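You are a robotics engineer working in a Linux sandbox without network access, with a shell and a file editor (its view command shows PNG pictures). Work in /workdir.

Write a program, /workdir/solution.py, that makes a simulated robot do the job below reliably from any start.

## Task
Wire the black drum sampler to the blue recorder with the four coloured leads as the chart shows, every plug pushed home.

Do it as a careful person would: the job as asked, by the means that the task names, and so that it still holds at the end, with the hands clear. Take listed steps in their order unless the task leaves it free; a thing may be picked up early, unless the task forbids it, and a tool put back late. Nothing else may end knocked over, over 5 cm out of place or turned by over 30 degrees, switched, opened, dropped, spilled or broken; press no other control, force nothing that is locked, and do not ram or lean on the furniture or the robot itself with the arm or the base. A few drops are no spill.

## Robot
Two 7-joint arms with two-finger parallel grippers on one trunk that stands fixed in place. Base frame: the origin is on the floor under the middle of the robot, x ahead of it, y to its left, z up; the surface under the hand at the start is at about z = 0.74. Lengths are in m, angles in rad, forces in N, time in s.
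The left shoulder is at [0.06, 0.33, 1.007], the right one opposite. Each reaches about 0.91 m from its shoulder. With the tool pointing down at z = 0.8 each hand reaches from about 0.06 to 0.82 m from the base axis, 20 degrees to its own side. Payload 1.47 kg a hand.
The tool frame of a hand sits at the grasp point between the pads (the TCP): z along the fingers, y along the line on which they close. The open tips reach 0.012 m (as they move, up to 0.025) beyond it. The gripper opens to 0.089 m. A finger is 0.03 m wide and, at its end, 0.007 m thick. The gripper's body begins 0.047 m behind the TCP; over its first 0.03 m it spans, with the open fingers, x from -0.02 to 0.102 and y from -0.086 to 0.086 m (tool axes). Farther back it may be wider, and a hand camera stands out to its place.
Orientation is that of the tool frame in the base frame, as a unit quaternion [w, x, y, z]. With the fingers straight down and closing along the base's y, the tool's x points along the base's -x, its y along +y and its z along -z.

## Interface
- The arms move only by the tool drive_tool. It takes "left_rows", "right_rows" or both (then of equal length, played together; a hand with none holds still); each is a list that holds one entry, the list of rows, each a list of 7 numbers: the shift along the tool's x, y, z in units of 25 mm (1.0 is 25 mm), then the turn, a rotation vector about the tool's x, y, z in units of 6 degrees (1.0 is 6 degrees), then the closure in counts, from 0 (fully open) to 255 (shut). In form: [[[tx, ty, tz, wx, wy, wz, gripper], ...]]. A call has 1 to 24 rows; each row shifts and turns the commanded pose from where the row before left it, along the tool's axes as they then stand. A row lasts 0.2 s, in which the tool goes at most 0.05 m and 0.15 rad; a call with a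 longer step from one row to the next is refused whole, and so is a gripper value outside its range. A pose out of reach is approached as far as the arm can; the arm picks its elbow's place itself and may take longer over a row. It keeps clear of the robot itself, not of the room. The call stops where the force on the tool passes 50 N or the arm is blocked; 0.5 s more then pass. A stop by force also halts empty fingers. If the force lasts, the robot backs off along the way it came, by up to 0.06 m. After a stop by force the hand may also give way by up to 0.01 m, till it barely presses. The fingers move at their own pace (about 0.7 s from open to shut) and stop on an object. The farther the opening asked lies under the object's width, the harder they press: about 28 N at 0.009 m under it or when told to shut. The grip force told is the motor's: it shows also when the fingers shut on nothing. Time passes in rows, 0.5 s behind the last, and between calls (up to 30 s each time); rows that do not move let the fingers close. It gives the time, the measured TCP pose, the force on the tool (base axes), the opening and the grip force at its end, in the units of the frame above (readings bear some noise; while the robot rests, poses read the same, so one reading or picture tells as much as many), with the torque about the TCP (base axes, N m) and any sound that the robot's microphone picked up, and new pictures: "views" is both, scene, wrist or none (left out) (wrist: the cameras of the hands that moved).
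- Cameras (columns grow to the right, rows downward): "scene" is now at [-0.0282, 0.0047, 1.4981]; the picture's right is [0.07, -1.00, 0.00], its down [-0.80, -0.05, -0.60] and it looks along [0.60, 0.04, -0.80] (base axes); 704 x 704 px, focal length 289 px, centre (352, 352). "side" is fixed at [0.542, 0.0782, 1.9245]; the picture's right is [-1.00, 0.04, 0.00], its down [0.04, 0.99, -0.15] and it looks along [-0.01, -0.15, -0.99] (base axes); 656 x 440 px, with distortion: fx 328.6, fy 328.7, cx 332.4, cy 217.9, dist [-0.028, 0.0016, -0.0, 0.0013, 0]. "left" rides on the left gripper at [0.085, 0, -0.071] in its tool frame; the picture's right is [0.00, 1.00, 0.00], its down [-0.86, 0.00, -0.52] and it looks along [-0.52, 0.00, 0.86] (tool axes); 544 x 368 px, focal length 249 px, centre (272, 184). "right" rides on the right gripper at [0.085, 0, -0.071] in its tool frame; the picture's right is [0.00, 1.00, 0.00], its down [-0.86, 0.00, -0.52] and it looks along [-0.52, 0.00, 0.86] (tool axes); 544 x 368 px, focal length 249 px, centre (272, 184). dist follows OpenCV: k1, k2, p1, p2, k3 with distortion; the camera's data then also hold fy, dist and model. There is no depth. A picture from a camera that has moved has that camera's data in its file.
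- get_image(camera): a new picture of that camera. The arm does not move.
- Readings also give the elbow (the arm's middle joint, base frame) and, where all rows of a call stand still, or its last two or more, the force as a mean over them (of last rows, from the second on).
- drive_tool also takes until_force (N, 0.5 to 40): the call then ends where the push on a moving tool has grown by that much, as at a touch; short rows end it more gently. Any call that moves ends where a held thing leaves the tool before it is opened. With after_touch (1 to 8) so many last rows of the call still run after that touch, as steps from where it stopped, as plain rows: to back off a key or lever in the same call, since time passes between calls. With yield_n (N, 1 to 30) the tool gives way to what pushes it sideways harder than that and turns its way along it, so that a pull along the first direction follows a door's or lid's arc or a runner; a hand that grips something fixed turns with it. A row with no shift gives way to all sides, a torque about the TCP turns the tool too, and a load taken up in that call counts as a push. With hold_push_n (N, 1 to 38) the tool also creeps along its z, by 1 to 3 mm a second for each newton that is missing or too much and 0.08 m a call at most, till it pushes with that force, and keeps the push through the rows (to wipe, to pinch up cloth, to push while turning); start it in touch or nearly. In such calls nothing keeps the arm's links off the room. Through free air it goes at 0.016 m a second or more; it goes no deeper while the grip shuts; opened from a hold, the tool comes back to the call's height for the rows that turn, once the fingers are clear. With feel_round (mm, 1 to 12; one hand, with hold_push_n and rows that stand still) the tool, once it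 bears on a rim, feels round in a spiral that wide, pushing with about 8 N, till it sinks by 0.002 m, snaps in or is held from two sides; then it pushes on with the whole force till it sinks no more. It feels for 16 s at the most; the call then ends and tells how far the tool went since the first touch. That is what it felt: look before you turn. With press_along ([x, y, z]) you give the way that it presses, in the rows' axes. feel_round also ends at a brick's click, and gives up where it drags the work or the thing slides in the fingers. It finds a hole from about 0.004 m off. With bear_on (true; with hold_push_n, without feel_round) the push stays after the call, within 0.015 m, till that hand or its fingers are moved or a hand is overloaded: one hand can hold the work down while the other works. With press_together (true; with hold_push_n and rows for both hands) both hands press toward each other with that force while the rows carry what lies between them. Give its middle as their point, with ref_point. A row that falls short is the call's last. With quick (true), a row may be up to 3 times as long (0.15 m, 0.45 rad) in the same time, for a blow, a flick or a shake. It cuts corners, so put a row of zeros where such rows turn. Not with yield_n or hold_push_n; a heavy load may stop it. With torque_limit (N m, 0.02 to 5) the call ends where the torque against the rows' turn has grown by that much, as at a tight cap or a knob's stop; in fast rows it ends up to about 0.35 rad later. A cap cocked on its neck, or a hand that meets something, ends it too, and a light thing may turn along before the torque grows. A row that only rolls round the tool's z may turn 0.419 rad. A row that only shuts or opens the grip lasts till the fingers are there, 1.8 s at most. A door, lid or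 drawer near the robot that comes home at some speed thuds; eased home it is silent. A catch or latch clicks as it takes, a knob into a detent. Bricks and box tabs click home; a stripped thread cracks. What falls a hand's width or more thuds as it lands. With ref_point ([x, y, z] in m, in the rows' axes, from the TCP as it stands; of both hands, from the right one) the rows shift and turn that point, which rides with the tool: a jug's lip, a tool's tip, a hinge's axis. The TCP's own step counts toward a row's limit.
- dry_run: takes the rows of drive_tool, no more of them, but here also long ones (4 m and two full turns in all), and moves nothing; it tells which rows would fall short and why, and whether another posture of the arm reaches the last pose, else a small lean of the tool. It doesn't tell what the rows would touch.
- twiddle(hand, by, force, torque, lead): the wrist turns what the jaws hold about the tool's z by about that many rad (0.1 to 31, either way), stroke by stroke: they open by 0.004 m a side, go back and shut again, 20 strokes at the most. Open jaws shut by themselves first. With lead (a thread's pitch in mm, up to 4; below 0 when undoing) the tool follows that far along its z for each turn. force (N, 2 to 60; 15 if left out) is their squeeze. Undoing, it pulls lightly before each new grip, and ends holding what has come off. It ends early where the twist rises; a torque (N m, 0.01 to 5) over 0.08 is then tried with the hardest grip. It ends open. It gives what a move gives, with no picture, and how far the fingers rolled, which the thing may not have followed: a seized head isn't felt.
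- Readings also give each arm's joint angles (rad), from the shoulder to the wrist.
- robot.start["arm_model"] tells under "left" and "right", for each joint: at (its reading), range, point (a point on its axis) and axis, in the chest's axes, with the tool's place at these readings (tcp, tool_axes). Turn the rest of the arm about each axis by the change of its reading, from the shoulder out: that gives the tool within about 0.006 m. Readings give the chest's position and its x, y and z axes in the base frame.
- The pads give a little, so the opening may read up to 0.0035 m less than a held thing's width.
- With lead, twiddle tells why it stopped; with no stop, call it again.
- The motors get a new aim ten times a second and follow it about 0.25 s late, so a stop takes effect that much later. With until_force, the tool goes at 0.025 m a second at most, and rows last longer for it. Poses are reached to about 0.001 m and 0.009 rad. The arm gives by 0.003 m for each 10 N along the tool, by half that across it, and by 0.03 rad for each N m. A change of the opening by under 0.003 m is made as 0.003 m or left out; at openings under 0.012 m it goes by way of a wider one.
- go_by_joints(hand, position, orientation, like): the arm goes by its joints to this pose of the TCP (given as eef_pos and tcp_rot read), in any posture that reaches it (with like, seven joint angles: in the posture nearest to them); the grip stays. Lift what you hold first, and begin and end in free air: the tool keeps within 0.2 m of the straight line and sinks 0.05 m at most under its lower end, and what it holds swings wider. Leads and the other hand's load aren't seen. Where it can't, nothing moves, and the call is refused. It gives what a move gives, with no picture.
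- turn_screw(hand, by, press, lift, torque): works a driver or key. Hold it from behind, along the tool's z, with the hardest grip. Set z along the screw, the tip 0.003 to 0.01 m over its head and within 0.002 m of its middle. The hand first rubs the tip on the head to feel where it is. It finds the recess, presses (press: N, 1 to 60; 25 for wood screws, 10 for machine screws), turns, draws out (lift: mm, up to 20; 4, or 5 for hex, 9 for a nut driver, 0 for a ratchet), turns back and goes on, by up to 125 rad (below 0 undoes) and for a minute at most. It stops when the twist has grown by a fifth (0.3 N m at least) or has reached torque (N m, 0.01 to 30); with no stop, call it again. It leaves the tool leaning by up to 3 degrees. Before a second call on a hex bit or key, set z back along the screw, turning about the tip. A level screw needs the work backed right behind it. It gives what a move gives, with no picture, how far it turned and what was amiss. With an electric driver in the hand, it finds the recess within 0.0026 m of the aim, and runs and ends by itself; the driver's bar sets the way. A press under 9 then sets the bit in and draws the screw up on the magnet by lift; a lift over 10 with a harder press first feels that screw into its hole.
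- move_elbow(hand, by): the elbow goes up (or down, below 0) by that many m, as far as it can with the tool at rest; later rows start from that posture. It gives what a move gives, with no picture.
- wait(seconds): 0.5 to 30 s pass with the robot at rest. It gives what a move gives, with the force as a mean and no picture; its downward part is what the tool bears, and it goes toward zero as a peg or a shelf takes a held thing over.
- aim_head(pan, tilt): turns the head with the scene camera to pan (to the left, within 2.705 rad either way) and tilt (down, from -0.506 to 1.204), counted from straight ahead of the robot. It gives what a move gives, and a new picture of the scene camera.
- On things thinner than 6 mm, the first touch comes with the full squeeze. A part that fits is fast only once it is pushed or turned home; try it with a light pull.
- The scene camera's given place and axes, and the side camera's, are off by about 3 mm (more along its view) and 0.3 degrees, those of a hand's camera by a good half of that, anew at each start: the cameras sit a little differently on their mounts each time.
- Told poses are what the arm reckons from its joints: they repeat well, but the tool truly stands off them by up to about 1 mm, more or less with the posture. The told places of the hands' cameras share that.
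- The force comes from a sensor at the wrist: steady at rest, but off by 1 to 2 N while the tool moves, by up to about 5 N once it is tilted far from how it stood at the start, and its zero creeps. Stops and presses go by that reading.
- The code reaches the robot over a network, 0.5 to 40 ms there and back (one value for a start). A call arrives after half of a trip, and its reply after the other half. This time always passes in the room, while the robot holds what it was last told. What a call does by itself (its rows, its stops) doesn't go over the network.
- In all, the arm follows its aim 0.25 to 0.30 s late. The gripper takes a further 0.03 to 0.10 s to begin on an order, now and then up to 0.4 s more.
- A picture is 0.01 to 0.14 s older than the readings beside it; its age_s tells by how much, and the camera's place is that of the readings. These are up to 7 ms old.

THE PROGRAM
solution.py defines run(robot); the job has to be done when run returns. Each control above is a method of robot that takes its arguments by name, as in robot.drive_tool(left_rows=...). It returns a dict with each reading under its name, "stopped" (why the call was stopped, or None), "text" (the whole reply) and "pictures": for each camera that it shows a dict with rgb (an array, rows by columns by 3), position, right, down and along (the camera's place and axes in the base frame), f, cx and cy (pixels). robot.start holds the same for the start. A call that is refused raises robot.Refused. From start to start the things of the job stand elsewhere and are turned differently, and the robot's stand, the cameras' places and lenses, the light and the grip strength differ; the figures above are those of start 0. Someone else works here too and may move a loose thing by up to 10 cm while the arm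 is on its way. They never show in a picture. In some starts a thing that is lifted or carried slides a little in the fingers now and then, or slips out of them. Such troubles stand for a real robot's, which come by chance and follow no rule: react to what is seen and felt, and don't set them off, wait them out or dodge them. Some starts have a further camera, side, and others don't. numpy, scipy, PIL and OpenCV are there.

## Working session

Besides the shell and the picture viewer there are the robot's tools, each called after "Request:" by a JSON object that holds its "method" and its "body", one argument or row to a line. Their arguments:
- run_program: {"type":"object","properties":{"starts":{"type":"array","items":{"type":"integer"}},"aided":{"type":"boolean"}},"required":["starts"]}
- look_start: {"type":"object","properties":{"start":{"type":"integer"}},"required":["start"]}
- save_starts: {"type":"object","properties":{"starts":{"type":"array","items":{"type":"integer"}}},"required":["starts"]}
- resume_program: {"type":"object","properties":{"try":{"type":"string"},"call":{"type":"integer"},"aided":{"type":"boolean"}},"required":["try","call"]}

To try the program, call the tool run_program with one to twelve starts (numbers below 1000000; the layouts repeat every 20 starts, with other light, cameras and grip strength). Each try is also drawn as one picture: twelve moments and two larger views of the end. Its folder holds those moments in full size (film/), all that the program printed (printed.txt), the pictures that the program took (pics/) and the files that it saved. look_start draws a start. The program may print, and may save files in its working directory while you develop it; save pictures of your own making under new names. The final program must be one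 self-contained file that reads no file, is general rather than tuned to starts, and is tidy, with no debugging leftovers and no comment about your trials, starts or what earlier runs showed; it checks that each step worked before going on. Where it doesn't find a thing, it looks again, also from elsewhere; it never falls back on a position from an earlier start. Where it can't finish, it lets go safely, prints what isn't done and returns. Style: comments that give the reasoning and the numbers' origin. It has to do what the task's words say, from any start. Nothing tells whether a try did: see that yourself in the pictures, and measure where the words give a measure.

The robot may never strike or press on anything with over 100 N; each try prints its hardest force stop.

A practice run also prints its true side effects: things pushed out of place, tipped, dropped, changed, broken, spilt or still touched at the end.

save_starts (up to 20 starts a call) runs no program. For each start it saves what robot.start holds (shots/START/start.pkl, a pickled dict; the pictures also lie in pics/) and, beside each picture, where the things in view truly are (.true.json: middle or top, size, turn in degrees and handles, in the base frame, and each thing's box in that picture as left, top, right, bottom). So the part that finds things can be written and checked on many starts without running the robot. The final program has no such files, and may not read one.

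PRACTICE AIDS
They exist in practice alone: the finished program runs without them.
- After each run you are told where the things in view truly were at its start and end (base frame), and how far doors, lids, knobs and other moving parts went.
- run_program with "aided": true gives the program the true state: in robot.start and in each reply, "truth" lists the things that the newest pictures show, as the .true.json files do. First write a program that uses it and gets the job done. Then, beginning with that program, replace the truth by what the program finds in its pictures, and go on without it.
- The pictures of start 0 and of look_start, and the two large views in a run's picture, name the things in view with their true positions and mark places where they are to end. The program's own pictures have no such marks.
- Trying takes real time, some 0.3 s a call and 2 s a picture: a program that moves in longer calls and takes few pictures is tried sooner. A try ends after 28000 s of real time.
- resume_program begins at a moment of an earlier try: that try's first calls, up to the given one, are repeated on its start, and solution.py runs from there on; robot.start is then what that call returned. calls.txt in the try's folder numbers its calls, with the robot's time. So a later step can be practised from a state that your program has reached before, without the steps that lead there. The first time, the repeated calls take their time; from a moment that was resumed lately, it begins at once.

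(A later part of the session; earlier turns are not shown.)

```bash
cd /workdir && cat src/g_plan.py src/f_hand.py
```

```text
# ---------------------------------------------------------------------------------------------
# What is known of the table, and the plans that follow from it

GRIP_AT = 0.024          # from the tail; leaves 0.008 between the fingers and the panel at home
PIN_AT = 0.067           # a grip on the pin stays 0.004 off the barrel
CARRY_Z = JACK_Z + 0.032  # a carried plug and the fingertips pass 0.018 over the plugs that are in
READY = 0.010            # between pin and panel when the plug is measured
HOVER = 0.085            # over a grip, for the last look: the fingertips are level with the boxes' tops
LOOK_GAP = 0.034
CLEAR = 0.045            # a cord across the fingers' strips covers 0.11 of them; bare table up to 0.04
DRAW_LIFT = 0.012        # while drawing a plug, the fingertips pass over other cords

# A plan takes hold at a point of a plug or its cord, which runs along yaw there; its path begins with that grip.
Insertion = namedtuple("Insertion", "plug grip point yaw path box roll")
Draw = namedtuple("Draw", "plug grip point yaw path end")
# Where a loose plug may be drawn by; behind is the length of cord between the fingers and the plug.
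Handle = namedtuple("Handle", "behind radius point yaw")


class Grip:
    """How a hand takes a barrel, pin or cord from the table: turned by skew from its line, and pitched."""

    def __init__(self, hand, radius, skew, pitch):
        self.hand, self.radius, self.skew, self.pitch = hand, radius, skew, pitch
        # 6 mm or more to spare on each side, and room for the slant along the finger's 0.03.
        self.gap = max(2 * radius + 0.012, 0.02) + 0.03 * abs(np.tan(skew))

    def pose(self, point, yaw):
        """The fingertips round this point, their lowest corner on the table."""
        rotation = tool_rotation(yaw + self.skew, self.pitch)
        tips = np.array([*point[:2], TABLE_Z + 0.014 * np.sin(self.pitch)])
        return tips - TIP_Z * rotation[:, 2], rotation


class Hold:
    """How a plug sits in the fingers: the tool's pitch against it, and its grip point in the tool's frame."""

    def __init__(self, pitch, pose, point):
        self.pitch = pitch
        self.point = pose[1].T @ (point - pose[0]) * (1, 0, 1)

    def tool(self, point, yaw, roll):
        """The tool's pose that puts the plug's grip point there, the plug level along yaw."""
        rotation = tool_rotation(yaw, self.pitch, roll)
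        return point - rotation @ self.point, rotation

    def plug(self, pose):
        """The plug's tail and its axis with the tool in this pose."""
        forward = pose[1] @ (-np.cos(self.pitch), 0, np.sin(self.pitch))
        return pose[0] + pose[1] @ self.point - GRIP_AT * forward, forward


class Bench:
    """The boxes, the chart's wiring and the plugs, as last seen."""

    def __init__(self, hands):
        self.hands = hands
        self.middle = None    # between the two panels
        self.panels = {}      # by hand and box: each hand goes by what its own camera saw
        self.wiring = None
        self.solids = []      # boxes and chart
        self.loose = []       # plugs on the table
        self.home = set()     # (colour, box) of the plugs that are in

    def jack(self, hand, colour, box):
        """Where this lead's jack is on a box, and the box's yaw."""
        panel = self.panels[hand][box]
        return np.array([*panel.jack(self.wiring[colour][box])[:2], JACK_Z]), panel.yaw

    def open_boxes(self, colour):
        return [box for box in BOXES if (colour, box) not in self.home]

    def anchor(self, colour):
        """The tail of this lead's plug that is in; None if none is."""
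        boxes = [box for box in BOXES if (colour, box) in self.home]
        return self.jack(self.hands[0], colour, boxes[0])[0] - BARREL_END * X if boxes else None

    def plugged(self, cord):
        """The plugs that are in, with this much of their cords, which stand out stiffly at first."""
        return [block(*self.jack(self.hands[0], colour, box), (-BARREL_END - cord, 0), (-0.008, 0.008), (-0.008, 0.008))
                for colour, box in self.home]

    def other_plugs(self, plug):
        return [p.solid() for p in self.loose if p is not plug] + self.plugged(0.025)

    def known(self, colour):
        """The clearest loose plugs of a lead, as many as it should have."""
        return sorted((p for p in self.loose if p.colour == colour), key=lambda p: -p.score)[:len(self.open_boxes(colour))]

    def update(self, hand):
        """Takes a picture and brings the loose plugs up to date with it; returns its map."""
        view = hand.look()
        table = TableMap(view, view.on_level(view.centre, PLUG_Z), 0.64, 0.64,
                         self.solids + self.plugged(0.005) + hand.fingers())
        seen = [plug for colour in COLOURS if self.open_boxes(colour) for plug in table.plugs(colour)]
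        self.loose = seen + [plug for plug in self.loose if self.open_boxes(plug.colour) and not table.shows(plug)
                             and all(np.linalg.norm(plug.middle - new.middle) > 0.02 for new in seen)]
        return table

    def route(self, start, end):
        """From one pose to another, over the boxes and in front of the chart."""
        over = [shifted(p, max(SAFE_Z - p[0][2], 0) * Z) for p in (start, end)]
        if clearance(over, LOOK_GAP, self.solids) < 0.02:
            over[1:1] = [shifted(p, min(self.middle[0] - 0.05 - p[0][0], 0) * X) for p in over]
        return over + [end]

    def fits(self, grip, path, others, room, plug_room=0.0):
        """Whether the hand can go there with so much room to the boxes and the chart, and miss the other plugs."""
        return (all(grip.hand.may_reach(pose) for pose in path)
                and clearance(path, grip.gap, self.solids) > room and clearance(path[:1], grip.gap, others) > plug_room)

    def among_cords(self, colour, point):
        """Whether other leads hang about this place: they spread 0.05 beyond the outermost jacks."""
        return abs(point[1] - self.middle[1]) < 0.215 and any(other != colour for other, _ in self.home)

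    def clutter(self, grip, colour, table, point, yaw, spare=0.0):
        """How much of other leads lies, or hangs, where the fingers come down, or so far to either side."""
        heights = np.arange(0, JACK_Z - PLUG_Z, 0.009) if self.among_cords(colour, point) else [0]
        points = [point + aside * heading(yaw + np.pi / 2) + height * Z for aside in {-spare, 0, spare} for height in heights]
        return table.clutter(colour, np.array(points), yaw + grip.skew, grip.radius + 0.001, grip.gap / 2 + 0.008)

    def edge_room(self, point):
        """How far a point lies inside the table, which ends 0.25 before the panels and 0.47 left of their middle."""
        return min(point[0] - self.middle[0] + 0.25, self.middle[1] + 0.47 - point[1])

    def nearer_first(self, point):
        return sorted(self.hands, key=lambda hand: -hand.side * (point[1] - self.middle[1]))

    def carry_path(self, hand, start, hold, colour, box, roll):
        """From a grip on the table to just before the jack: up, back, across in front of the boxes, down."""
        jack, yaw = self.jack(hand, colour, box)
        ready = jack - (PLUG_LENGTH - GRIP_AT + READY) * heading(yaw)
        # A lead's first plug keeps close to the boxes, lest its loop go over the table's edge and pull
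        # the other plug after it.  The second one crosses with its pin behind the plugs that are in.
        lane = self.middle[0] - (0.09 if len(self.open_boxes(colour)) == 2 else 0.125)
        lifted = shifted(start, (CARRY_Z - PLUG_Z) * Z)
        back = shifted(lifted, min(lane - lifted[0][0], 0) * X)
        over = hold.tool(np.array([lane, ready[1], CARRY_Z]), yaw, roll)
        return [lifted, back, over, hold.tool(ready + 0.015 * Z, yaw, roll), hold.tool(ready, yaw, roll)]

    def insertions(self, plug, box, clutter, spare=0.0, others=None):
        """The ways in which one hand may take a plug by its barrel and push it home, the plainest first."""
        others = self.other_plugs(plug) if others is None else others
        point = plug.at(GRIP_AT)
        ways = sorted(itertools.product((0, 0.2, -0.2, 0.4, -0.4), (0, 0.14, 0.28)), key=lambda w: abs(w[0]) + w[1])
        for hand, (skew, pitch) in itertools.product(self.nearer_first(point), ways):
            grip = Grip(hand, BARREL_R, skew, pitch)
            pose = grip.pose(point, plug.yaw)
            if (not self.fits(grip, [pose, shifted(pose, HOVER * Z)], others, 0.006 + spare)
                    or self.clutter(grip, plug.colour, plug.table, point, plug.yaw, spare) > clutter):
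                continue
            # Leaning toward its own shoulder, a hand reaches farther across.
            for roll in (0.0, -0.25 * hand.side, -0.5 * hand.side):
                path = self.carry_path(hand, pose, Hold(pitch, pose, point), plug.colour, box, roll)
                pushed = shifted(path[-1], (READY + PIN_LENGTH + 0.01) * X)
                if hand.may_reach(pushed) and self.fits(grip, path, [], 0.004):
                    yield Insertion(plug, grip, point, plug.yaw, [pose, *path, pushed], box, roll)
                    break

    def handles(self, plug, clutter):
        """Among other cords only the barrel will do: it is so thick that the fingers pinch nothing else."""
        barrel = Handle(0.0, BARREL_R, plug.at(GRIP_AT), plug.yaw)
        if clutter > CLEAR:
            return [barrel]
        cord = [Handle(length, CORD_R, point, yaw) for length, point, yaw in plug.table.cord(plug.colour, plug.at(0), plug.yaw)]
        return [barrel, Handle(0.0, PIN_R, plug.at(PIN_AT), plug.yaw), *cord]

    def grips(self, plug, handle, clutter):
        """The plainest grips on a handle that have room."""
        _, radius, point, yaw = handle
        skews = (0, 0.35, -0.35, 0.7, -0.7) if radius == CORD_R else (0, 0.35, -0.35)
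        grips = (Grip(hand, radius, skew + flip, pitch) for skew, flip, pitch, hand
                 in itertools.product(skews, (0, np.pi), (0, 0.14), self.nearer_first(point)))
        others = self.other_plugs(plug)
        roomy = (grip for grip in grips if self.clutter(grip, plug.colour, plug.table, point, yaw) <= clutter
                 and self.fits(grip, [grip.pose(point, yaw)], others, 0.008))
        return list(itertools.islice(roomy, 8)) if self.edge_room(point) > FINGER_HALF else []

    def leeway(self, colour, handle):
        """How far a handle may go from the lead's plug that is in, with 0.06 of cord left for its bends."""
        return max(CORD_LENGTH - handle.behind - 0.06, np.linalg.norm(handle.point - self.anchor(colour)))

    def drawing(self, plug, handle, grips, shift, turn):
        """The plan, if there is one, in which one of these grips moves the handle so."""
        _, _, point, yaw = handle
        # Cords that lie on the table are passed just over them, those that hang at carrying height.
        high = any(self.among_cords(plug.colour, point + part * shift) for part in (0, 0.5, 1))
        lift = (CARRY_Z - PLUG_Z if high else DRAW_LIFT) * Z
        for grip in grips:
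            start, end = grip.pose(point, yaw), grip.pose(point + shift, yaw + turn)
            path = [start, shifted(start, lift), shifted(end, lift), end, shifted(end, HOVER * Z)]
            if self.fits(grip, path, [], 0.006) and clearance(path, grip.gap, self.plugged(0.0)) > 0:
                yield Draw(plug, grip, point, yaw, path, plug.moved(point, shift, turn).middle)
                break

    def draws(self, plug, box, clutter):
        """The ways to draw a plug to where it can be taken; short ways, and grips close to the plug, first.

        The cord is stiff and the plug slides easily, so it goes along much as if it were fixed to the
        fingers.  That holds for any way within 0.05 of the plug, and for a pull up to 0.2 from it.
        """
        others, anchor = self.other_plugs(plug), self.anchor(plug.colour)
        options = []
        for handle in self.handles(plug, clutter):
            near = handle.behind < 0.05
            grips = self.grips(plug, handle, clutter) if handle.behind < 0.2 else []
            # A pull is better than a push.
            pull = bearing(handle.point - plug.middle) if handle.behind else plug.yaw
            options += [(length + 0.5 * handle.behind + 0.07 * abs(turn) + 0.02 * abs(way),
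                         handle, grips, length * heading(pull + way), turn)
                        for length in (0.04, 0.07, 0.1, 0.14, 0.18, 0.23) if grips
                        for way in (np.arange(-5, 7) * np.pi / 6 if near else np.arange(-2, 3) * 0.3)
                        for turn in ((0, 0.8, -0.8, 1.6, -1.6) if near else (0,))]
        # The plug's new place is only a guess, so it should have room to spare.
        for spare, (_, handle, grips, shift, turn) in itertools.product((0.018, 0.006), sorted(options, key=lambda o: o[0])):
            drawn, end = plug.moved(handle.point, shift, turn), handle.point + shift
            # Nothing comes within 0.05 of the table's edge, or gets farther out than the leads lie.
            if (min(map(self.edge_room, (end, drawn.at(0), drawn.at(BARREL_END)))) < 0.05
                    or abs(drawn.middle[1] - self.middle[1]) > 0.42
                    or anchor is not None and np.linalg.norm(end - anchor) > self.leeway(plug.colour, handle)):
                continue
            swept = np.array([plug.moved(handle.point, part * shift, part * turn).at(along)
                              for part in np.linspace(0.2, 1, 9) for along in np.linspace(0, PLUG_LENGTH, 5)])
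            if (all(solid.distance(swept) > 0 for solid in self.solids + others)
                    and any(self.insertions(drawn, box, CLEAR, spare, others))):
                yield from self.drawing(plug, handle, grips, shift, turn)

    def hauls(self, plug, box, clutter):
        """The ways to pull a lead toward the open table beside the boxes, however its plug may then lie.

        With one plug in, the cord is also followed from that end; so the loose one needn't be seen.
        """
        colour, anchor = plug.colour, self.anchor(plug.colour)
        handles = self.handles(plug, clutter) if plug.score else []
        if anchor is not None:
            # The first 0.15 of it hang in the air.
            handles += [Handle(CORD_LENGTH - length, CORD_R, point, yaw)
                        for length, point, yaw in plug.table.cord(colour, anchor, 0.0) if length > 0.15]
        side = np.sign((plug.middle if anchor is None else anchor)[1] - self.middle[1])
        spot = np.array([self.middle[0] - 0.09, self.middle[1] + 0.36 * side, PLUG_Z])
        for handle in sorted(handles, key=lambda handle: handle.behind):
            end = spot
            if anchor is not None:
                end = anchor + (spot - anchor) * min(self.leeway(colour, handle) / np.linalg.norm(spot - anchor), 1)
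            shift, grips = (end - handle.point) * (1, 1, 0), self.grips(plug, handle, min(clutter, CLEAR) if handle.behind else clutter)
            for turn in np.clip(-plug.yaw, -1.6, 1.6) * np.array([1, 0.5, 0] if handle.behind < 0.05 else [0]):
                if np.linalg.norm(shift) + 0.07 * abs(turn) > 0.05:
                    yield from self.drawing(plug, handle, grips, shift, turn)


# ---------------------------------------------------------------------------------------------
# A hand

class Trouble(Exception):
    """A step did not go as planned.  The hand lets go, and the plug is looked for anew."""


class Moved(Exception):
    """From close by, things don't lie as the plan took them to."""


def tool_rotation(yaw, pitch=0.0, roll=0.0):
    """Fingers down, the camera behind them as seen along yaw; pitch leans their tips forward."""
    return Rotation.from_euler("ZXY", [yaw, roll, -pitch]).as_matrix() @ np.diag([-1.0, 1.0, -1.0])


def steps_between(start, end, shift, turn):
    """Evenly spaced poses (position, rotation) after start, up to end, no farther apart than given."""
    change = Rotation.from_matrix(start[1].T @ end[1]).as_rotvec()
    count = int(max(np.linalg.norm(end[0] - start[0]) / shift, np.linalg.norm(change) / turn)) + 1
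    return [(start[0] + (end[0] - start[0]) * part, start[1] @ Rotation.from_rotvec(change * part).as_matrix())
            for part in np.arange(1, count + 1) / count]


def steps_along(path, shift, turn):
    return [pose for start, end in zip(path, path[1:]) for pose in steps_between(start, end, shift, turn)]


def shifted(pose, shift):
    return pose[0] + shift, pose[1]


def clearance(path, gap, solids):
    """The least room between the gripper and the solids on a path of poses."""
    shape = gripper_points(gap)
    points = np.concatenate([position + shape @ rotation.T
                             for position, rotation in path[:1] + steps_along(path, 0.015, 0.15)])
    return min((solid.distance(points) for solid in solids), default=np.inf)


class Hand:
    """One arm with its gripper and camera, and its newest readings."""

    def __init__(self, robot, name):
        self.robot, self.name = robot, name
        self.side = 1 if name == "left" else -1
        self.shoulder = np.array([0.06, self.side * 0.33, 1.007])
        self.rest = np.array([0.42, self.side * 0.58, 1.05]), tool_rotation(self.side * 0.7)
        self.resting = False
        self.closure = 0
        self.note(robot.start)

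    def note(self, reply):
        w, x, y, z = reply[self.name + "_tcp_rot"]
        self.pose = np.array(reply[self.name + "_eef_pos"]), Rotation.from_quat([x, y, z, w]).as_matrix()
        self.gap = reply[self.name + "_finger_gap"]
        self.force = np.array(reply[self.name + "_ft_force"])
        self.stopped = reply["stopped"]

    def rows(self, path, shift, turn):
        poses = [self.pose] + steps_along([self.pose] + path, shift, turn)
        return [[*(a[1].T @ (b[0] - a[0]) / 0.025).tolist(),
                 *(Rotation.from_matrix(a[1].T @ b[1]).as_rotvec(degrees=True) / 6).tolist(), self.closure]
                for a, b in zip(poses, poses[1:])]

    def drive(self, rows, **options):
        """Plays rows till they end or are stopped; tells whether a snap was heard."""
        snapped = self.resting = False
        for first in range(0, len(rows), 24):
            reply = self.robot.drive_tool(**{self.name + "_rows": [rows[first:first + 24]]}, views="none", **options)
            self.note(reply)
            snapped |= "snap" in reply["text"]
            if self.stopped:
                break
        return snapped

    def move(self, *path, step=0.04, **options):
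        """Goes through free air along the poses; anything that stops the hand is trouble."""
        self.drive(self.rows(list(path), step, 3 * step if step > 0.02 else 0.06), **options)
        if self.stopped or np.linalg.norm(self.pose[0] - path[-1][0]) > 0.015:
            raise Trouble(f"the {self.name} hand did not get where it should: {self.stopped or 'out of reach'}")

    def settle(self, pose):
        """Takes out what is left between the reading and a pose that the hand has just gone to."""
        for _ in range(3):
            turn = Rotation.from_matrix(self.pose[1].T @ pose[1]).magnitude()
            if np.linalg.norm(self.pose[0] - pose[0]) > 0.0006 or turn > 0.008:
                self.move(pose)

    def feel(self, shift, force, step):
        """Goes straight on till the push has grown by this force; tells whether a snap was heard."""
        return self.drive(self.rows([shifted(self.pose, shift)], step, 1.0), until_force=force)

    def open_to(self, gap):
        closure = int(round(255 * (1 - gap / 0.089)))
        if closure != self.closure:
            self.closure = closure
            self.drive([[0, 0, 0, 0, 0, 0, closure]])

    def may_reach(self, pose):
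        """A quick guess from the arm's model: the wrist's axis lies 0.247 behind the TCP and 0.076
        aside of the fingers' line, and the straight arm ends 0.648 from the shoulder."""
        away = pose[0] - self.shoulder
        along = away @ pose[1][:, 2]
        wrist = np.hypot(along - 0.247, np.sqrt(away @ away - along ** 2) - 0.076)
        # The last joint's limit leaves little turn toward the other arm, and much away from it.
        outward = self.side * wrap(np.arctan2(-pose[1][0, 1], pose[1][1, 1]) - bearing(away))
        return 0.2 < wrist < 0.635 and -0.6 < outward < 2.9

    def reaches(self, path):
        try:
            reply = self.robot.dry_run(**{self.name + "_rows": [self.rows(path, 1.0, 1.6)]})
        except self.robot.Refused:
            return False
        return "every row is in reach" in reply["text"]

    def look(self):
        return View(self.robot.get_image(camera=self.name)["pictures"][self.name])

    def fingers(self):
        return finger_solids(*self.pose, self.gap)

    def go_to_rest(self):
        """Up, back and out to its own side, in a posture (elbow out) that is far from all joints' limits."""
        if self.resting:
            return
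        x, y, z = self.pose[0]
        raised = np.array([x, y, max(z, SAFE_Z)]), self.pose[1]
        # A move by joints may stray by 0.2, so it only begins high up and well in front of the chart.
        self.drive(self.rows([raised, (np.array([min(x, 0.45), y, self.rest[0][2]]), self.pose[1])], 0.04, 0.12))
        x, y, z, w = Rotation.from_matrix(self.rest[1]).as_quat().tolist()
        try:
            self.note(self.robot.go_by_joints(hand=self.name, position=self.rest[0].tolist(), orientation=[w, x, y, z],
                                              like=[-1.98, 0.98, 2.02, 1.88, -0.87, 1.74, -2.34]))
        except self.robot.Refused:
            self.drive(self.rows([self.rest], 0.04, 0.12))
        self.resting = True
```

```bash
cd /workdir && cat src/c_boxes.py src/d_shapes.py
```

```text
# ---------------------------------------------------------------------------------------------
# The two boxes and the chart

class Panel:
    """A box's front with its row of four jacks, numbered from the left."""

    def __init__(self, x, y, z, yaw):
        self.middle = np.array([x, y, z])
        self.yaw = yaw
        self.inward = heading(yaw)
        self.left = heading(yaw + np.pi / 2)

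    def jack(self, index):
        return self.middle + (1.5 - index) * JACK_PITCH * self.left

    def jacks(self):
        return np.array([self.jack(i) for i in range(4)])


def find_recorder(view):
    """The middle of the recorder's front, to a few cm, from its blue; None if it isn't seen."""
    step = 0.003
    grid = plane_grid(np.array([0.62, 0.0, JACK_Z]), -Y, -X, 1.3, 0.7, step)
    blue = ((tints(view.sample(grid))["blue"] > 0.27) & view.sees(grid)).astype(np.uint8)
    # Closing joins what lettering and glare cut apart.
    blue = cv2.morphologyEx(blue, cv2.MORPH_OPEN, np.ones((2, 2)))
    blue = cv2.morphologyEx(blue, cv2.MORPH_CLOSE, np.ones((7, 7)))
    _, _, stats, _ = cv2.connectedComponentsWithStats(blue)
    for column, row, width, height, area in sorted(stats[1:].tolist(), key=lambda s: -s[4]):
        if 0.7 < width * step / BOX_WIDTH < 1.5 and area * step ** 2 > 0.004:
            # The blob's near edge is the box's foot, which lies lower than the plane of the grid.
            foot = view.project(grid[row + height - 1, column + width // 2])
            return view.on_level(foot, TABLE_Z) + (JACK_Z - TABLE_Z) * Z
    return None


def ring_shape(radius):
    """The brightness of a jack's ring at these distances from its middle."""
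    ring = ramp(radius, HOLE_R - 0.001, HOLE_R + 0.001) * ramp(radius, RING_R + 0.001, RING_R - 0.001)
    return ring.astype(np.float32)


def ring_match(grey, step):
    """Correlation of a straightened picture of a panel with a jack's ring, at every pixel."""
    half = int(round(1.3 * RING_R / step))
    ring = ring_shape(np.hypot(*np.mgrid[-half:half + 1, -half:half + 1]) * step)
    return np.pad(cv2.matchTemplate(grey, ring, cv2.TM_CCOEFF_NORMED), half, constant_values=-1)


def peak_point(score, grid, row, column):
    """The point in space of a peak of the score, between the pixels (top of a parabola)."""
    point = grid[row, column].copy()
    for dr, dc in ((1, 0), (0, 1)):
        before, here, after = (score[row + k * dr, column + k * dc] for k in (-1, 0, 1))
        shift = 0.5 * (before - after) / min(before - 2 * here + after, -1e-6)
        point += np.clip(shift, -1, 1) * (grid[row + dr, column + dc] - grid[row, column])
    return point


def find_jack_rows(view, about):
    """The pixels of each whole row of four jacks near this point, by the box's name."""
    step = 0.0005
    grid = plane_grid(about, -Y, -Z, 0.56, 0.11, step)
    score = ring_match(view.sample(grid).mean(-1), step)
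    peaks = (score == ndimage.maximum_filter(score, 21)) & (score > 0.55) & view.sees(grid)
    pixels = np.array([view.project(peak_point(score, grid, r, c)) for r, c in zip(*np.nonzero(peaks))])
    quality = score[peaks]
    if len(pixels) < 4:
        return {}
    # At the jacks' height, a true row is straight and has the jacks' pitch; letters don't.
    points = view.on_level(pixels, JACK_Z)
    rows = {}
    for first, last in itertools.permutations(range(len(points)), 2):
        span = points[first] - points[last]
        if abs(np.linalg.norm(span) - 3 * JACK_PITCH) > 0.005 or span[1] < 2.6 * JACK_PITCH:
            continue
        expected = points[first] - np.outer(np.arange(4) / 3, span)
        distance = np.linalg.norm(expected[:, None] - points[None], axis=-1)
        if distance.min(1).max() > 0.004:
            continue
        members = distance.argmin(1)
        paint = np.median(view.sample((expected[1:] + expected[:-1]) / 2), axis=0)
        name = "recorder" if tints(paint)["blue"] > 0.27 else "sampler"
        if name not in rows or quality[members].mean() > rows[name][0]:
            rows[name] = quality[members].mean(), pixels[members]
    return {name: row[1] for name, row in rows.items()}


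def fit_panel(sightings):
    """The panel that explains these (view, four pixels) pairs best."""
    def misfit(pose):
        jacks = Panel(*pose).jacks()
        errors = [(view.project(jacks) - pixels).ravel() for view, pixels in sightings]
        # The known height steadies the depth: 2 mm (the camera's error) counts as half a pixel.
        return np.append(np.concatenate(errors), (pose[2] - JACK_Z) / 0.004)

    view, pixels = sightings[0]
    start = np.append(view.on_level(pixels, JACK_Z).mean(0), 0.0)
    return Panel(*least_squares(misfit, start, x_scale=[0.001, 0.001, 0.001, 0.01]).x)


def glyph(ink):
    """The writing in a patch of ink strengths, cut out and stretched to one size; or None."""
    labels, count = ndimage.label(ink > 0.45 * np.percentile(ink, 98))
    sizes = np.bincount(labels.ravel())
    sizes[0] = 0
    if count == 0:
        return None
    rows, columns = np.nonzero(sizes[labels] > 0.12 * sizes.max())
    cut = ink[rows.min():rows.max() + 1, columns.min():columns.max() + 1].astype(np.float32)
    cut = cv2.GaussianBlur(cv2.resize(cut, (64, 24), interpolation=cv2.INTER_AREA), (0, 0), 1.5)
    cut -= cut.mean()
    return cut / (np.linalg.norm(cut) + 1e-9)


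def panel_labels(view, panel):
    """The white writing over each of the four jacks."""
    labels = []
    for jack in panel.jacks():
        grid = plane_grid(jack + 0.0205 * Z, -panel.left, -Z, JACK_PITCH - 0.001, 0.019, 0.0004)
        grey = view.sample(grid).mean(-1)
        labels.append(glyph(grey - np.percentile(grey, 25)))
    return labels


def match_writing(on_chart, on_panel):
    """For each text of the chart the jack with the same text; None unless that is clear."""
    if any(g is None for g in on_chart + on_panel):
        return None
    likeness = np.array([[np.sum(a * b) for b in on_panel] for a in on_chart])
    totals = sorted((likeness[range(4), order].sum(), order) for order in itertools.permutations(range(4)))
    (second, _), (best, order) = totals[-2:]
    return order if best > 1.4 and best - second > 0.2 else None


def read_chart(view, about, labels):
    """Reads the chart that stands near this point.

    Each row has the name of a sampler jack, a bar in a lead's colour and the number of a
    recorder jack.  Names and numbers are told by their likeness to the writing on the panels.
    Returns ({colour: {box: jack index}}, middle of the bars), or None.
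    """
    step = 0.001
    up = Z * np.cos(CHART_LEAN) + X * np.sin(CHART_LEAN)
    grid = plane_grid(about, -Y, -up, 0.76, 0.36, step)
    rgb = view.sample(grid)
    tint = tints(rgb)
    bars = {}
    for colour in COLOURS[:3]:
        _, _, stats, _ = cv2.connectedComponentsWithStats((tint[colour] > 0.2).astype(np.uint8))
        fitting = [s for s in stats[1:] if 0.13 < s[2] * step < 0.3 and s[3] * step < 0.05]
        if not fitting:
            return None
        column, row, width, height, _ = max(fitting, key=lambda s: s[4])
        bars[colour] = column, column + width, row + height / 2
    left, right, _ = np.median(list(bars.values()), axis=0)
    length = right - left
    grey = rgb.mean(-1).astype(np.float32)
    ink = 1 - grey / (cv2.morphologyEx(grey, cv2.MORPH_CLOSE, np.ones((21, 21))) + 1)

    def strip(row, pitch, start, end):
        """The ink of a row between two places that are counted in bar lengths from the bar's left."""
        return ink[max(int(row - 0.48 * pitch), 0):int(row + 0.48 * pitch),
                   max(int(left + start * length), 0):int(left + end * length)]

    # The white bar is only outlined.  It is the row that fills a gap between the coloured ones,
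    # or else the neighbouring row that has a number.
    levels = sorted(bar[2] for bar in bars.values())
    pitch = np.diff(levels).min()
    free = [row for row in (levels[0] - pitch, levels[0] + pitch, levels[1] + pitch, levels[2] + pitch)
            if np.abs(row - np.array(levels)).min() > 0.5 * pitch and pitch < row < len(ink) - pitch]
    if not free:
        return None
    rows = {colour: bar[2] for colour, bar in bars.items()}
    rows["white"] = max(free, key=lambda row: (strip(row, pitch, 1.05, 1.3) > 0.3).any(1).sum())
    names = match_writing([glyph(strip(rows[c], 0.8 * pitch, -0.62, -0.03)) for c in COLOURS], labels["sampler"])
    numbers = match_writing([glyph(strip(rows[c], pitch, 1.05, 1.27)) for c in COLOURS], labels["recorder"])
    if names is None or numbers is None:
        return None
    wiring = {c: {"sampler": names[i], "recorder": numbers[i]} for i, c in enumerate(COLOURS)}
    # The bars' true length tells how far along the ray the chart stands.
    seen = grid[int(np.mean(list(rows.values()))), int(left + length / 2)]
    return wiring, view.position + (seen - view.position) * BAR_LENGTH / (length * step)


# ---------------------------------------------------------------------------------------------
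# Shapes that the gripper keeps clear of, and that hide parts of a picture

class Solid:
    """A convex body, given by its corners."""

    def __init__(self, corners):
        self.corners = np.array(corners)
        self.faces = ConvexHull(self.corners).equations

    def distance(self, points):
        """How far the nearest of the points stays outside (a little more, near a corner)."""
        return (points @ self.faces[:, :3].T + self.faces[:, 3]).max(1).min()


def block(origin, yaw, along, across, heights):
    """An upright block with these (from, to) extents about a point, turned by yaw."""
    return Solid([origin + a * heading(yaw) + b * heading(yaw + np.pi / 2) + h * Z
                  for a in along for b in across for h in heights])


def box_solid(panel):
    return block(panel.middle * (1, 1, 0), panel.yaw, (0, BOX_DEPTH), (-BOX_WIDTH / 2, BOX_WIDTH / 2),
                 (TABLE_Z, BOX_TOP))


def chart_solid(bars, yaw):
    """The leaning board and its prop.  The bars' middle lies 0.035 right of the board's."""
    slope = np.tan(CHART_LEAN)
    foot = bars + 0.035 * heading(yaw + np.pi / 2) - (bars[2] - TABLE_Z) * (Z + slope * heading(yaw))
    outline = (0, 0), (slope * CHART_HEIGHT, CHART_HEIGHT), (0.19, 0)
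    return Solid([foot + a * heading(yaw) + h * Z + side * CHART_WIDTH / 2 * heading(yaw + np.pi / 2)
                  for a, h in outline for side in (-1, 1)])


def finger_sections(gap):
    """(z, inner y, outer y) along a finger in the tool's frame, from its tip to its knuckle."""
    tip = TIP_Z - 0.012 * ramp(gap, 0.035, 0.089)
    widths = (0.0, 0.007), (0.018, 0.007), (0.022, 0.010), (0.036, 0.011), (0.042, 0.018), (0.054, 0.033)
    return [(tip - up, gap / 2, gap / 2 + width) for up, width in widths]


def gripper_points(gap):
    """Points all over the outside of the gripper, its camera and the wrist, in the tool's frame."""
    points = [(x, side * y, z) for z, inner, outer in finger_sections(gap)
              for x in (-FINGER_HALF, 0, FINGER_HALF) for y in (inner, outer) for side in (-1, 1)]
    # The body's figures are the task's; with the fingers nearly shut its links stand in to 0.06.
    half = max(0.06, gap / 2 + 0.042)
    for z in (-0.047, -0.06, -0.08, -0.11):
        points += [(x, y, z) for x in (-0.02, 0, 0.02) for y in np.linspace(-half, half, 7)]
        points += [(x, y, z) for x in (0.04, 0.06, 0.08, 0.102) for y in np.linspace(-0.045, 0.045, 5)]
    points += [(0.048 * np.cos(a), 0.048 * np.sin(a), z)
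               for a in np.arange(0, 2 * np.pi, np.pi / 6) for z in np.arange(-0.09, -0.3, -0.03)]
    return np.array(points)


def finger_solids(position, rotation, gap):
    """The two fingers of a hand in this pose."""
    return [Solid([position + rotation @ (x, side * y, z) for z, inner, outer in finger_sections(gap)
                   for x in (-FINGER_HALF, FINGER_HALF) for y in (inner, outer)]) for side in (-1, 1)]
```

```bash
cd /workdir && cat src/e_plugs.py src/e_view_in_hand.py dev.py brief.sh sub.py; ls runs | tail -20
```

```text
# ---------------------------------------------------------------------------------------------
# Plugs and cords on the table

class Plug:
    """A plug that lies on the table: the middle of its barrel, the way its pin points, and the map that shows it."""

    def __init__(self, colour, middle, yaw, table, score=0.0):
        self.colour, self.middle, self.yaw, self.table, self.score = colour, middle, wrap(yaw), table, score

    def at(self, along):
        """The point of its axis so far from its tail."""
        return self.middle + (along - BARREL_MIDDLE) * heading(self.yaw)

    def moved(self, pivot, shift, turn):
        """The plug turned about a point, and shifted."""
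        middle = pivot + shift + Rotation.from_rotvec(turn * Z).apply(self.middle - pivot)
        return Plug(self.colour, middle, self.yaw + turn, self.table)

    def solid(self):
        return block(self.at(0), self.yaw, (0, PLUG_LENGTH), (-BARREL_R, BARREL_R), (-BARREL_R, BARREL_R))


class TableMap:
    """A picture straightened onto the plugs' level, a millimetre to the pixel, and what is where in it.

    The layers run from 0 to 1: two for each lead's colour, and "dark" for small black things.
    """
    STEP = 0.001

    def __init__(self, view, middle, width, depth, hiding):
        self.grid = plane_grid(np.array([*middle[:2], PLUG_Z]), -Y, -X, width, depth, self.STEP)
        self.eye = view.position
        hidden = np.zeros(view.rgb.shape[:2], np.uint8)
        for solid in hiding:
            outline = cv2.convexHull(np.clip(view.project(solid.corners), -5000, 5000).astype(np.int32))
            cv2.fillConvexPoly(hidden, outline, 1)
        hidden = cv2.remap(hidden, view.project(self.grid).astype(np.float32), None, cv2.INTER_NEAREST)
        self.seen = view.sees(self.grid) & (hidden == 0)
        rgb = view.sample(self.grid)
        grey = cv2.GaussianBlur(rgb.mean(-1), (0, 0), 0.7)
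        # A median over three barrel widths gives the table's brightness, in light and in shade.
        table = cv2.medianBlur(np.clip(grey, 0, 255).astype(np.uint8), 41) + 1.0
        tint = tints(rgb)
        self.layers = {c: ramp(tint[c], *TINT_RANGE[c]) for c in COLOURS[:3]}
        colourless = ramp(np.ptp(rgb, axis=-1) / (grey + 12), 0.4, 0.25)
        # In bright light the white runs into the camera's limit and has less to spare.
        spare = np.clip(0.45 * (255 / table - 1), 0.08, 0.22)
        self.layers["white"] = ramp((grey / table - 1) / spare, 0.2, 1.0) * colourless
        # A white cord outshines both its sides; a bright patch of table beside a shadow doesn't.
        sides = cv2.morphologyEx(grey, cv2.MORPH_OPEN, cv2.getStructuringElement(cv2.MORPH_ELLIPSE, (11, 11))) + 1
        self.layers["white cord"] = ramp((grey / sides - 1) / spare, 0.3, 0.8) * ramp(grey / table, 0.95, 1.05) * colourless
        self.layers.update({c + " cord": self.layers[c] for c in COLOURS[:3]})
        self.layers["dark"] = ramp(rgb.max(-1) / table, 0.85, 0.45)
        self.layers["seen"] = 1.0
        self.layers = {k: (layer * self.seen).astype(np.float32) for k, layer in self.layers.items()}

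    def read(self, layer, points):
        """A layer's values at these places (x, y)."""
        offset = (self.grid[0, 0, :2] - points[..., :2]) / self.STEP
        return ndimage.map_coordinates(self.layers[layer], np.moveaxis(offset, -1, 0), order=1)

    def shows(self, plug):
        """Whether the place of this plug is in plain view."""
        return self.read("seen", np.array([plug.at(s) for s in np.linspace(-0.02, BARREL_END + 0.01, 8)])).min() > 0.9

    def patch(self, layer, poses, along, across):
        """A layer at these mm along and across a plug, for each pose (x, y, yaw): [pose, across, along]."""
        x, y, yaw = np.atleast_2d(poses).T[:, :, None, None]
        a, b = np.array(np.meshgrid(along, across)) * 0.001
        points = [x + a * np.cos(yaw) - b * np.sin(yaw), y + a * np.sin(yaw) + b * np.cos(yaw)]
        return self.read(layer, np.stack(points, -1))

    def likeness(self, colour, poses):
        """How like a plug the map is with the barrel's middle at each pose; 1 at best."""
        def mean(layer, along, across):
            return self.patch(layer, poses, along, across).mean((1, 2))

        barrel = (mean(colour, np.linspace(-16, 16, 9), (-5, -4, 0, 4, 5))
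                  - mean(colour, np.linspace(-14, 14, 5), (-12, -9.5, 9.5, 12))
                  - 0.5 * mean(colour, (-25, -22, 22, 25), (-6, 6)))
        relief = mean("dark", (-27, -24.5, -22), (-1.5, 0, 1.5)) - 0.7 * mean("dark", (-27, -24), (-8, 8))
        cord = self.patch(colour, poses, (-38, -42, -46), np.linspace(-8, 8, 11)).max(1).mean(1)
        return np.maximum(barrel - 0.2, 0) / 0.8 * (0.15 + 0.55 * relief + 0.3 * cord)

    def centred(self, colour, pose):
        """The pose moved onto the middle line of barrel and relief, and between the barrel's ends."""
        across, along = np.arange(-10, 10.1, 0.5), np.arange(-27, 27.1, 1.0)
        for _ in range(3):
            body = self.patch(colour, pose, along, across)[0]
            relief = self.patch("dark", pose, along, across)[0] * (np.abs(across) < 6)[:, None]
            mass = np.where(along < -21, relief ** 2, body * (np.abs(along) < 15)) + 1e-6
            slope, side = np.polyfit(along, across @ mass / mass.sum(0), 1, w=np.sqrt(mass.sum(0)))
            # Beside the pin and the relief the colour ends sharply; glare only pales the middle.
            edges = body[(np.abs(across) > 3.7) & (np.abs(across) < 6)].mean(0)
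            edges = ramp(edges / (np.median(edges[np.abs(along) < 12]) + 1e-6), 0.3, 0.7) + 1e-6
            shift = along @ edges / edges.sum() * heading(pose[2]) + side * heading(pose[2] + np.pi / 2)
            pose = pose + (*shift[:2] * 0.001, slope)
        return pose

    def plugs(self, colour):
        """The plugs of this colour, the clearest first."""
        # A 9 mm mean keeps a barrel and loses a cord.
        thick = cv2.blur(cv2.blur(self.layers[colour], (9, 9)), (5, 5))
        alone = thick - cv2.blur(self.layers[colour], (33, 33))
        peaks = (alone == ndimage.maximum_filter(alone, 13)) & (alone > 0.25)
        found = []
        for seed in self.grid[peaks][np.argsort(-alone[peaks])[:40]]:
            trials = np.array([[*(seed + shift * heading(yaw))[:2], yaw]
                               for yaw in np.arange(0, 2 * np.pi, np.pi / 18) for shift in np.arange(-4, 5) * 0.003])
            scores = self.likeness(colour, trials)
            if scores.max() > 0.6 * PLUG_SCORE:
                pose = self.centred(colour, trials[scores.argmax()])
                score = max(self.likeness(colour, pose)[0], scores.max())
                if score > PLUG_SCORE:
                    found.append(Plug(colour, np.array([*pose[:2], PLUG_Z]), pose[2], self, score))
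        return distinct(found)

    def ridge(self, colour, poses, along):
        """How like a cord the map is over this stretch (mm) of each pose's line; 1 at best."""
        lines = self.patch(colour + " cord", poses, along, (-6, -1, 0, 1, 6)).mean(2)
        return lines[:, 1:4].mean(1) - lines[:, [0, 4]].min(1)

    def shown_at(self, points):
        """Where points in space show in the map: what lies higher, farther from the camera."""
        return self.eye + (points - self.eye) * (PLUG_Z - self.eye[2]) / (points[..., 2:] - self.eye[2])

    def cord(self, colour, tail, yaw):
        """Follows a cord from the tail of a plug that points along yaw, for as long as it shows plainly.

        Returns (length from the tail, point, yaw of the way back to the tail) at every second step.
        """
        points, yaw = [self.shown_at(tail)], yaw + np.pi
        turns = np.linspace(-0.6, 0.6, 25)
        while len(points) * CORD_STEP < CORD_LENGTH:
            # Looking 20 mm ahead bridges a cord that lies across.
            scores = self.ridge(colour, [(*points[-1][:2], yaw + turn) for turn in turns], np.arange(4, 21, 2))
            best = np.argmax(scores - 0.15 * np.abs(turns))
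            if scores[best] < 0.15:
                break
            yaw += turns[best]
            points.append(points[-1] + CORD_STEP * heading(yaw))
        return [(CORD_STEP * i, points[i], bearing(points[i - 2] - points[i + 2])) for i in range(4, len(points) - 2, 2)]

    def cord_near(self, colour, point, yaw):
        """This point moved aside onto a cord that runs about along yaw; None if there is none."""
        trials = np.array([(*(point + aside * heading(yaw + np.pi / 2))[:2], yaw + turn)
                           for aside in np.arange(-0.014, 0.0141, 0.001) for turn in np.linspace(-0.4, 0.4, 9)])
        scores = self.ridge(colour, trials, np.arange(-14, 15, 2))
        return np.array([*trials[scores.argmax(), :2], point[2]]) if scores.max() > 0.25 else None

    def clutter(self, colour, points, yaw, inner, outer):
        """The most that other leads cover of two strips, as long as a finger is wide, beside any of these points."""
        across = np.linspace(inner, outer, 8) * 1000
        strips = [(x, y, yaw) for x, y, _ in self.shown_at(points)], np.linspace(-18, 18, 19), np.append(-across, across)
        return sum(self.patch(other + " cord", *strips).mean((1, 2)).max() for other in COLOURS if other != colour)


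def distinct(plugs):
    """Of plugs that share a barrel or a relief only the clearest; the clearest first."""
    kept = []
    for plug in sorted(plugs, key=lambda p: -p.score):
        if all(np.linalg.norm(plug.at(along) - other.at(along)) > 0.011
               for other in kept for along in (RELIEF_END / 2, BARREL_MIDDLE)):
            kept.append(plug)
    return kept


# ---------------------------------------------------------------------------------------------
# A plug in the fingers, and the jack before it

def measure_plug(view, tail, forward, aside, colour):
    """Compares a held plug with where it is believed to be (its tail's place, and two of its axes).

    Goes by the two sharpest edges: where the cord meets the relief, and the barrel's front.
    Returns how far the plug has slid forward, how much longer it looks (it tilts up, or is
    nearer) and how far aside it shows; or None if it isn't there.
    """
    step = 0.00025
    along, across = np.arange(-0.02, 0.08, step), np.arange(-0.012, 0.012 + step / 2, step)
    rgb = view.sample(tail + along[None, :, None] * forward + across[:, None, None] * aside)
    paint = np.log(np.maximum(rgb @ PAINT[colour], 0) + 25)
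    eye = view.position - tail

    def edge(lines, up, low, high):
        """The steepest fall, forward, along these lines, for an edge this far over the plug's axis."""
        places = along - up * (along - eye @ forward) / (eye @ np.cross(forward, aside))
        fall = -ndimage.gaussian_filter1d(paint[lines].mean(0), 3, order=1) * 0.003 / step
        best = np.argmax(np.where((places > low) & (places < high), fall, -np.inf))
        return places[best], fall[best], best

    rear, rear_fall, column = edge(np.abs(across) < 0.0016, CORD_R, -0.013, 0.011)
    front, front_fall, _ = edge(np.abs(np.abs(across) - 0.004) < 0.001, 0.0057,
                                rear + BARREL_END - 0.012, rear + BARREL_END + 0.012)
    if min(rear_fall, front_fall) < 0.3:
        return None
    # The barrel's middle line lies halfway between its two sides, where the fingers begin.
    barrel = paint[:, column + 80:column + 140].mean(1)
    slope = ndimage.gaussian_filter1d(barrel, 2, order=1)
    sides = across[np.argmax(slope * (across < -0.004))], across[np.argmin(slope * (across > 0.004))]
    return (rear + front - BARREL_END) / 2, front - rear - BARREL_END, np.mean(sides)


def ring_over_pin(view, jack, yaw):
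    """Where on the panel the ring shows, within 7 mm of this jack's place; or None."""
    step, half = 0.00025, 40
    # The straightened picture leans with the hand, so that the pin always comes from below.
    aside = view.axes[0] - (view.axes[0] @ heading(yaw)) * heading(yaw)
    aside /= np.linalg.norm(aside)
    grid = plane_grid(jack, aside, np.cross(aside, heading(yaw)), 0.034, 0.034, step)
    down, across = np.mgrid[-half:half + 1, -half:half + 1] * step
    radius = np.hypot(down, across)
    # The pin hides the ring's foot, and the fingers come close to its sides.
    shown = (radius < 0.01) & (np.abs(across) < RING_R) & ((down < 0.001) | (np.abs(across) > 0.005))
    score = cv2.matchTemplate(view.sample(grid)[..., 0], ring_shape(radius), cv2.TM_CCOEFF_NORMED,
                              mask=shown.astype(np.float32))
    row, column = np.unravel_index(np.argmax(np.nan_to_num(score)), score.shape)
    return grid[row + half, column + half] if score[row, column] > 0.6 else None




# ---- development hooks
import pickle as _pk
np.set_printoptions(precision=3, suppress=True, linewidth=200)
_S = {"truth": None, "t": 0, "n": 0, "rec": [], "calls": 0}
_LOG = open("log.txt", "w")
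def log(*a):
    print("%6.1f #%d" % (_S["t"], _S["calls"]), *a, file=_LOG, flush=True)
def _true_plugs(colour):
    return [t for t in _S["truth"] or [] if t["name"] == colour + " plug"]
def check_plug(plug):
    T = _true_plugs(plug.colour)
    if T:
        t = min(T, key=lambda t: np.linalg.norm(t["centre"] - plug.at(0.038))); e = plug.at(0.038) - t["centre"]
        log("  seen-true along %.1f across %.1f z %.1f yaw %.1f tilt %d score %.2f" % (e @ heading(plug.yaw) * 1e3, np.cross(heading(plug.yaw), e)[2] * 1e3, e[2] * 1e3, np.degrees(wrap(plug.yaw - np.radians(t["yaw"] + 90))), t["tilt"], plug.score))
def record(hand, what, hold, colour, view):
    tail, fw = hold.plug(hand.pose); p = tail + 0.038 * fw
    T = _true_plugs(colour)
    t = min(T, key=lambda t: np.linalg.norm(t["centre"] - p)) if T else None
    if t: log("  ", what, "true", t["centre"], "true-model", ((t["centre"] - p) * 1000).round(1), "yaw", t["yaw"] + 90, "tilt", t["tilt"], "gap", hand.gap)
    _S["n"] += 1
    _pk.dump(dict(pic=_S["pic"][hand.name], what=what, pose=hand.pose, gap=hand.gap, colour=colour, true=t, pitch=hold.pitch, point=hold.point), open("rec%02d_%s.pkl" % (_S["n"], what), "wb"))
class _Spy:
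    def __init__(s, r): s._r = r; s.start = r.start; s.Refused = r.Refused
    def __getattr__(s, k):
        f = getattr(s._r, k)
        def call(**kw):
            r = f(**kw); _S["calls"] += 1
            if r.get("truth"): _S["truth"] = r["truth"]
            if r.get("pictures"): _S["pic"] = r["pictures"]
            _S["t"] = r.get("time_s", _S["t"])
            for line in r["text"].split("\n"):
                if line.startswith("heard") or "out of reach" in line or "fall short" in line or "left the" in line: log("   >", k, line[:200])
            if r.get("stopped") and "as much as was asked" not in r["stopped"]: log("   > STOP", r["stopped"][:200])
            return r
        return call
_run = run
def run(robot):
    _run(_Spy(robot)); log("END")
import os as _os
log(_os.getcwd())
#!/bin/bash
grep -E "Insertion|Draw|drawn|draw gap|TROUBLE|moved|felt table at [2-9]|felt table at [0-9][0-9]|STOP|dry run|FEEL|pushed F|gap 0.01[0-25-9]|known|END|reseat|RESEAT|$2" runs/$1/log.txt | sed -e 's/np.float64//; s/array//g; s/Insertion/Ins/; s/TROUBLE \([a-z]*\) /TROUBLE /; s/ 0.045//; s/skew 0 pitch 0 //' | cut -c1-150
def sub(f, a, b):
    s=open(f).read(); assert s.count(a)==1, (f, a, s.count(a)); open(f,'w').write(s.replace(a,b))
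def between(f, a, b, new):
    s=open(f).read(); assert s.count(a)==1, (f,a,s.count(a)); i=s.index(a); j=s.index(b,i) if b else len(s); open(f,'w').write(s[:i]+new+s[j:])
012_start9
013_start12
014_start0
014_start12
014_start8
015_start0
015_start10
015_start2
015_start4
015_start7
015_start8
016_start9
017_start10
017_start13
017_start18
017_start3
017_start5
017_start7
018_start5
019_start10
```

```bash
cd /workdir && grep -h -B1 -A0 "pressed" runs/01[4-9]*/log.txt | grep pressed | head -20; grep -h "inspect" runs/01[5-9]*/log.txt | head -40; nproc; free -g | head -2
```

```text
 320.8 #373   pressed False 0.0009000394039530436
 419.6 #451   pressed False 0.03148529529831412
 450.0 #474   pressed False 0.017801696237808584
 672.7 #435   pressed -0.004299437195577656
1320.7 #743   pressed 0.0019000000000001186
1368.8 #779   pressed 0.0020000000000001076
1418.2 #818   pressed 0.0021000000000000966
 288.0 #351 inspect sampler {'yellow': np.float64(-2.7), 'green': np.float64(-2.3)}
 297.8 #357 inspect recorder {'yellow': np.float64(1.5), 'green': np.float64(2.5)}
 375.5 #415 inspect sampler {'yellow': np.float64(-2.4), 'green': np.float64(13.5)}
 377.4 #418 inspect sampler {'yellow': np.float64(-2.9), 'green': np.float64(13.2)}
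 386.8 #424 inspect recorder {'green': np.float64(2.2)}
 388.6 #427 inspect recorder {'green': np.float64(2.3)}
 463.2 #484 inspect sampler {'yellow': np.float64(-2.8), 'green': np.float64(-2.3)}
 472.9 #490 inspect recorder {'yellow': np.float64(1.3), 'green': np.float64(2.4)}
 633.2 #391 inspect sampler {'red': np.float64(-0.8), 'yellow': np.float64(-0.9), 'green': np.float64(-0.4), 'white': np.float64(-4.0)}
 635.3 #394 inspect sampler {'red': np.float64(-1.0), 'yellow': np.float64(-1.0), 'green': np.float64(-0.6), 'white': np.float64(-0.8)}
 644.6 #400 inspect recorder {'red': np.float64(-2.2), 'yellow': np.float64(-1.3), 'green': np.float64(-1.2), 'white': np.float64(-2.0)}
 590.1 #359 inspect sampler {'red': np.float64(-0.6), 'yellow': np.float64(-0.9), 'green': np.float64(-0.6), 'white': np.float64(-4.1)}
 591.9 #362 inspect sampler {'red': np.float64(-0.8), 'yellow': np.float64(-1.0), 'green': np.float64(-0.8), 'white': np.float64(-1.1)}
 601.1 #368 inspect recorder {'red': np.float64(-1.4), 'yellow': np.float64(-1.3), 'green': np.float64(-0.9), 'white': np.float64(-1.3)}
 575.0 #332 inspect sampler {'red': np.float64(-1.4), 'yellow': np.float64(-1.7), 'green': np.float64(-1.3), 'white': np.float64(-4.5)}
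 576.8 #335 inspect sampler {'red': np.float64(-0.7), 'yellow': np.float64(-0.9), 'green': np.float64(-0.6), 'white': np.float64(-0.6)}
 586.6 #341 inspect recorder {'red': np.float64(-2.7), 'yellow': np.float64(-2.6), 'green': np.float64(-2.2), 'white': np.float64(-2.7)}
 554.8 #350 inspect sampler {'red': np.float64(-2.6), 'yellow': np.float64(-3.0), 'green': np.float64(-2.6), 'white': np.float64(-3.1)}
 564.7 #356 inspect recorder {'red': np.float64(-3.0), 'yellow': np.float64(-1.9), 'green': np.float64(-2.6), 'white': np.float64(-2.5)}
 822.8 #519 inspect sampler {'red': np.float64(-1.6), 'yellow': np.float64(-1.7), 'green': np.float64(-1.3)}
 831.6 #524 inspect recorder {'red': np.float64(1.6), 'yellow': np.float64(2.2), 'green': np.float64(3.1), 'white': np.float64(2.1)}
 637.3 #410 inspect sampler {'red': np.float64(-0.3), 'yellow': np.float64(-0.3), 'green': np.float64(-0.1), 'white': np.float64(-0.4)}
 647.4 #416 inspect recorder {'red': np.float64(-1.3), 'yellow': np.float64(-1.1), 'green': np.float64(3.6), 'white': np.float64(-0.9)}
 649.2 #419 inspect recorder {'red': np.float64(-0.9), 'yellow': np.float64(-0.8), 'green': np.float64(3.8), 'white': np.float64(-3.9)}
 679.9 #442 inspect sampler {'red': np.float64(-0.3), 'yellow': np.float64(-0.2), 'green': np.float64(-0.1), 'white': np.float64(-0.3)}
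 687.8 #447 inspect recorder {'red': np.float64(-1.4), 'yellow': np.float64(-0.9), 'green': np.float64(-0.9), 'white': np.float64(-1.2)}
1231.2 #378 inspect sampler {'r': -1.3, 'y': -1.8, 'g': -1.6, 'w': -2.0}
1240.0 #383 inspect recorder {'r': -0.4, 'y': 0.4, 'g': 1.4, 'w': -0.4}
1241.8 #386 inspect recorder {'y': -0.2, 'g': 0.8, 'w': -0.7}
1284.7 #713 inspect sampler {'r': 0.1, 'y': -0.1, 'g': 0.4, 'w': -1.3}
1293.4 #718 inspect recorder {'y': 0.8, 'g': 0.6, 'w': -1.5}
1295.3 #721 inspect recorder {'y': -0.8, 'g': 0.5, 'w': -1.5}
1332.5 #750 inspect sampler {'r': 0.4, 'y': -0.1, 'g': 0.6, 'w': -1.3}
1343.3 #756 inspect recorder {'y': 0.6, 'g': 0.1, 'w': -1.4}
1345.2 #759 inspect recorder {'y': -0.7, 'g': 0.5, 'w': -1.7}
1379.4 #786 inspect sampler {'r': 0.1, 'y': -0.4, 'g': -0.4, 'w': -1.5}
1390.3 #792 inspect recorder {'y': -1.7, 'g': 0.6, 'w': -1.5}
1392.2 #795 inspect recorder {'y': -0.8, 'g': 0.2, 'w': -2.0}
2
               total        used        free      shared  buff/cache   available
Mem:               3           0           3           0           0           3
```

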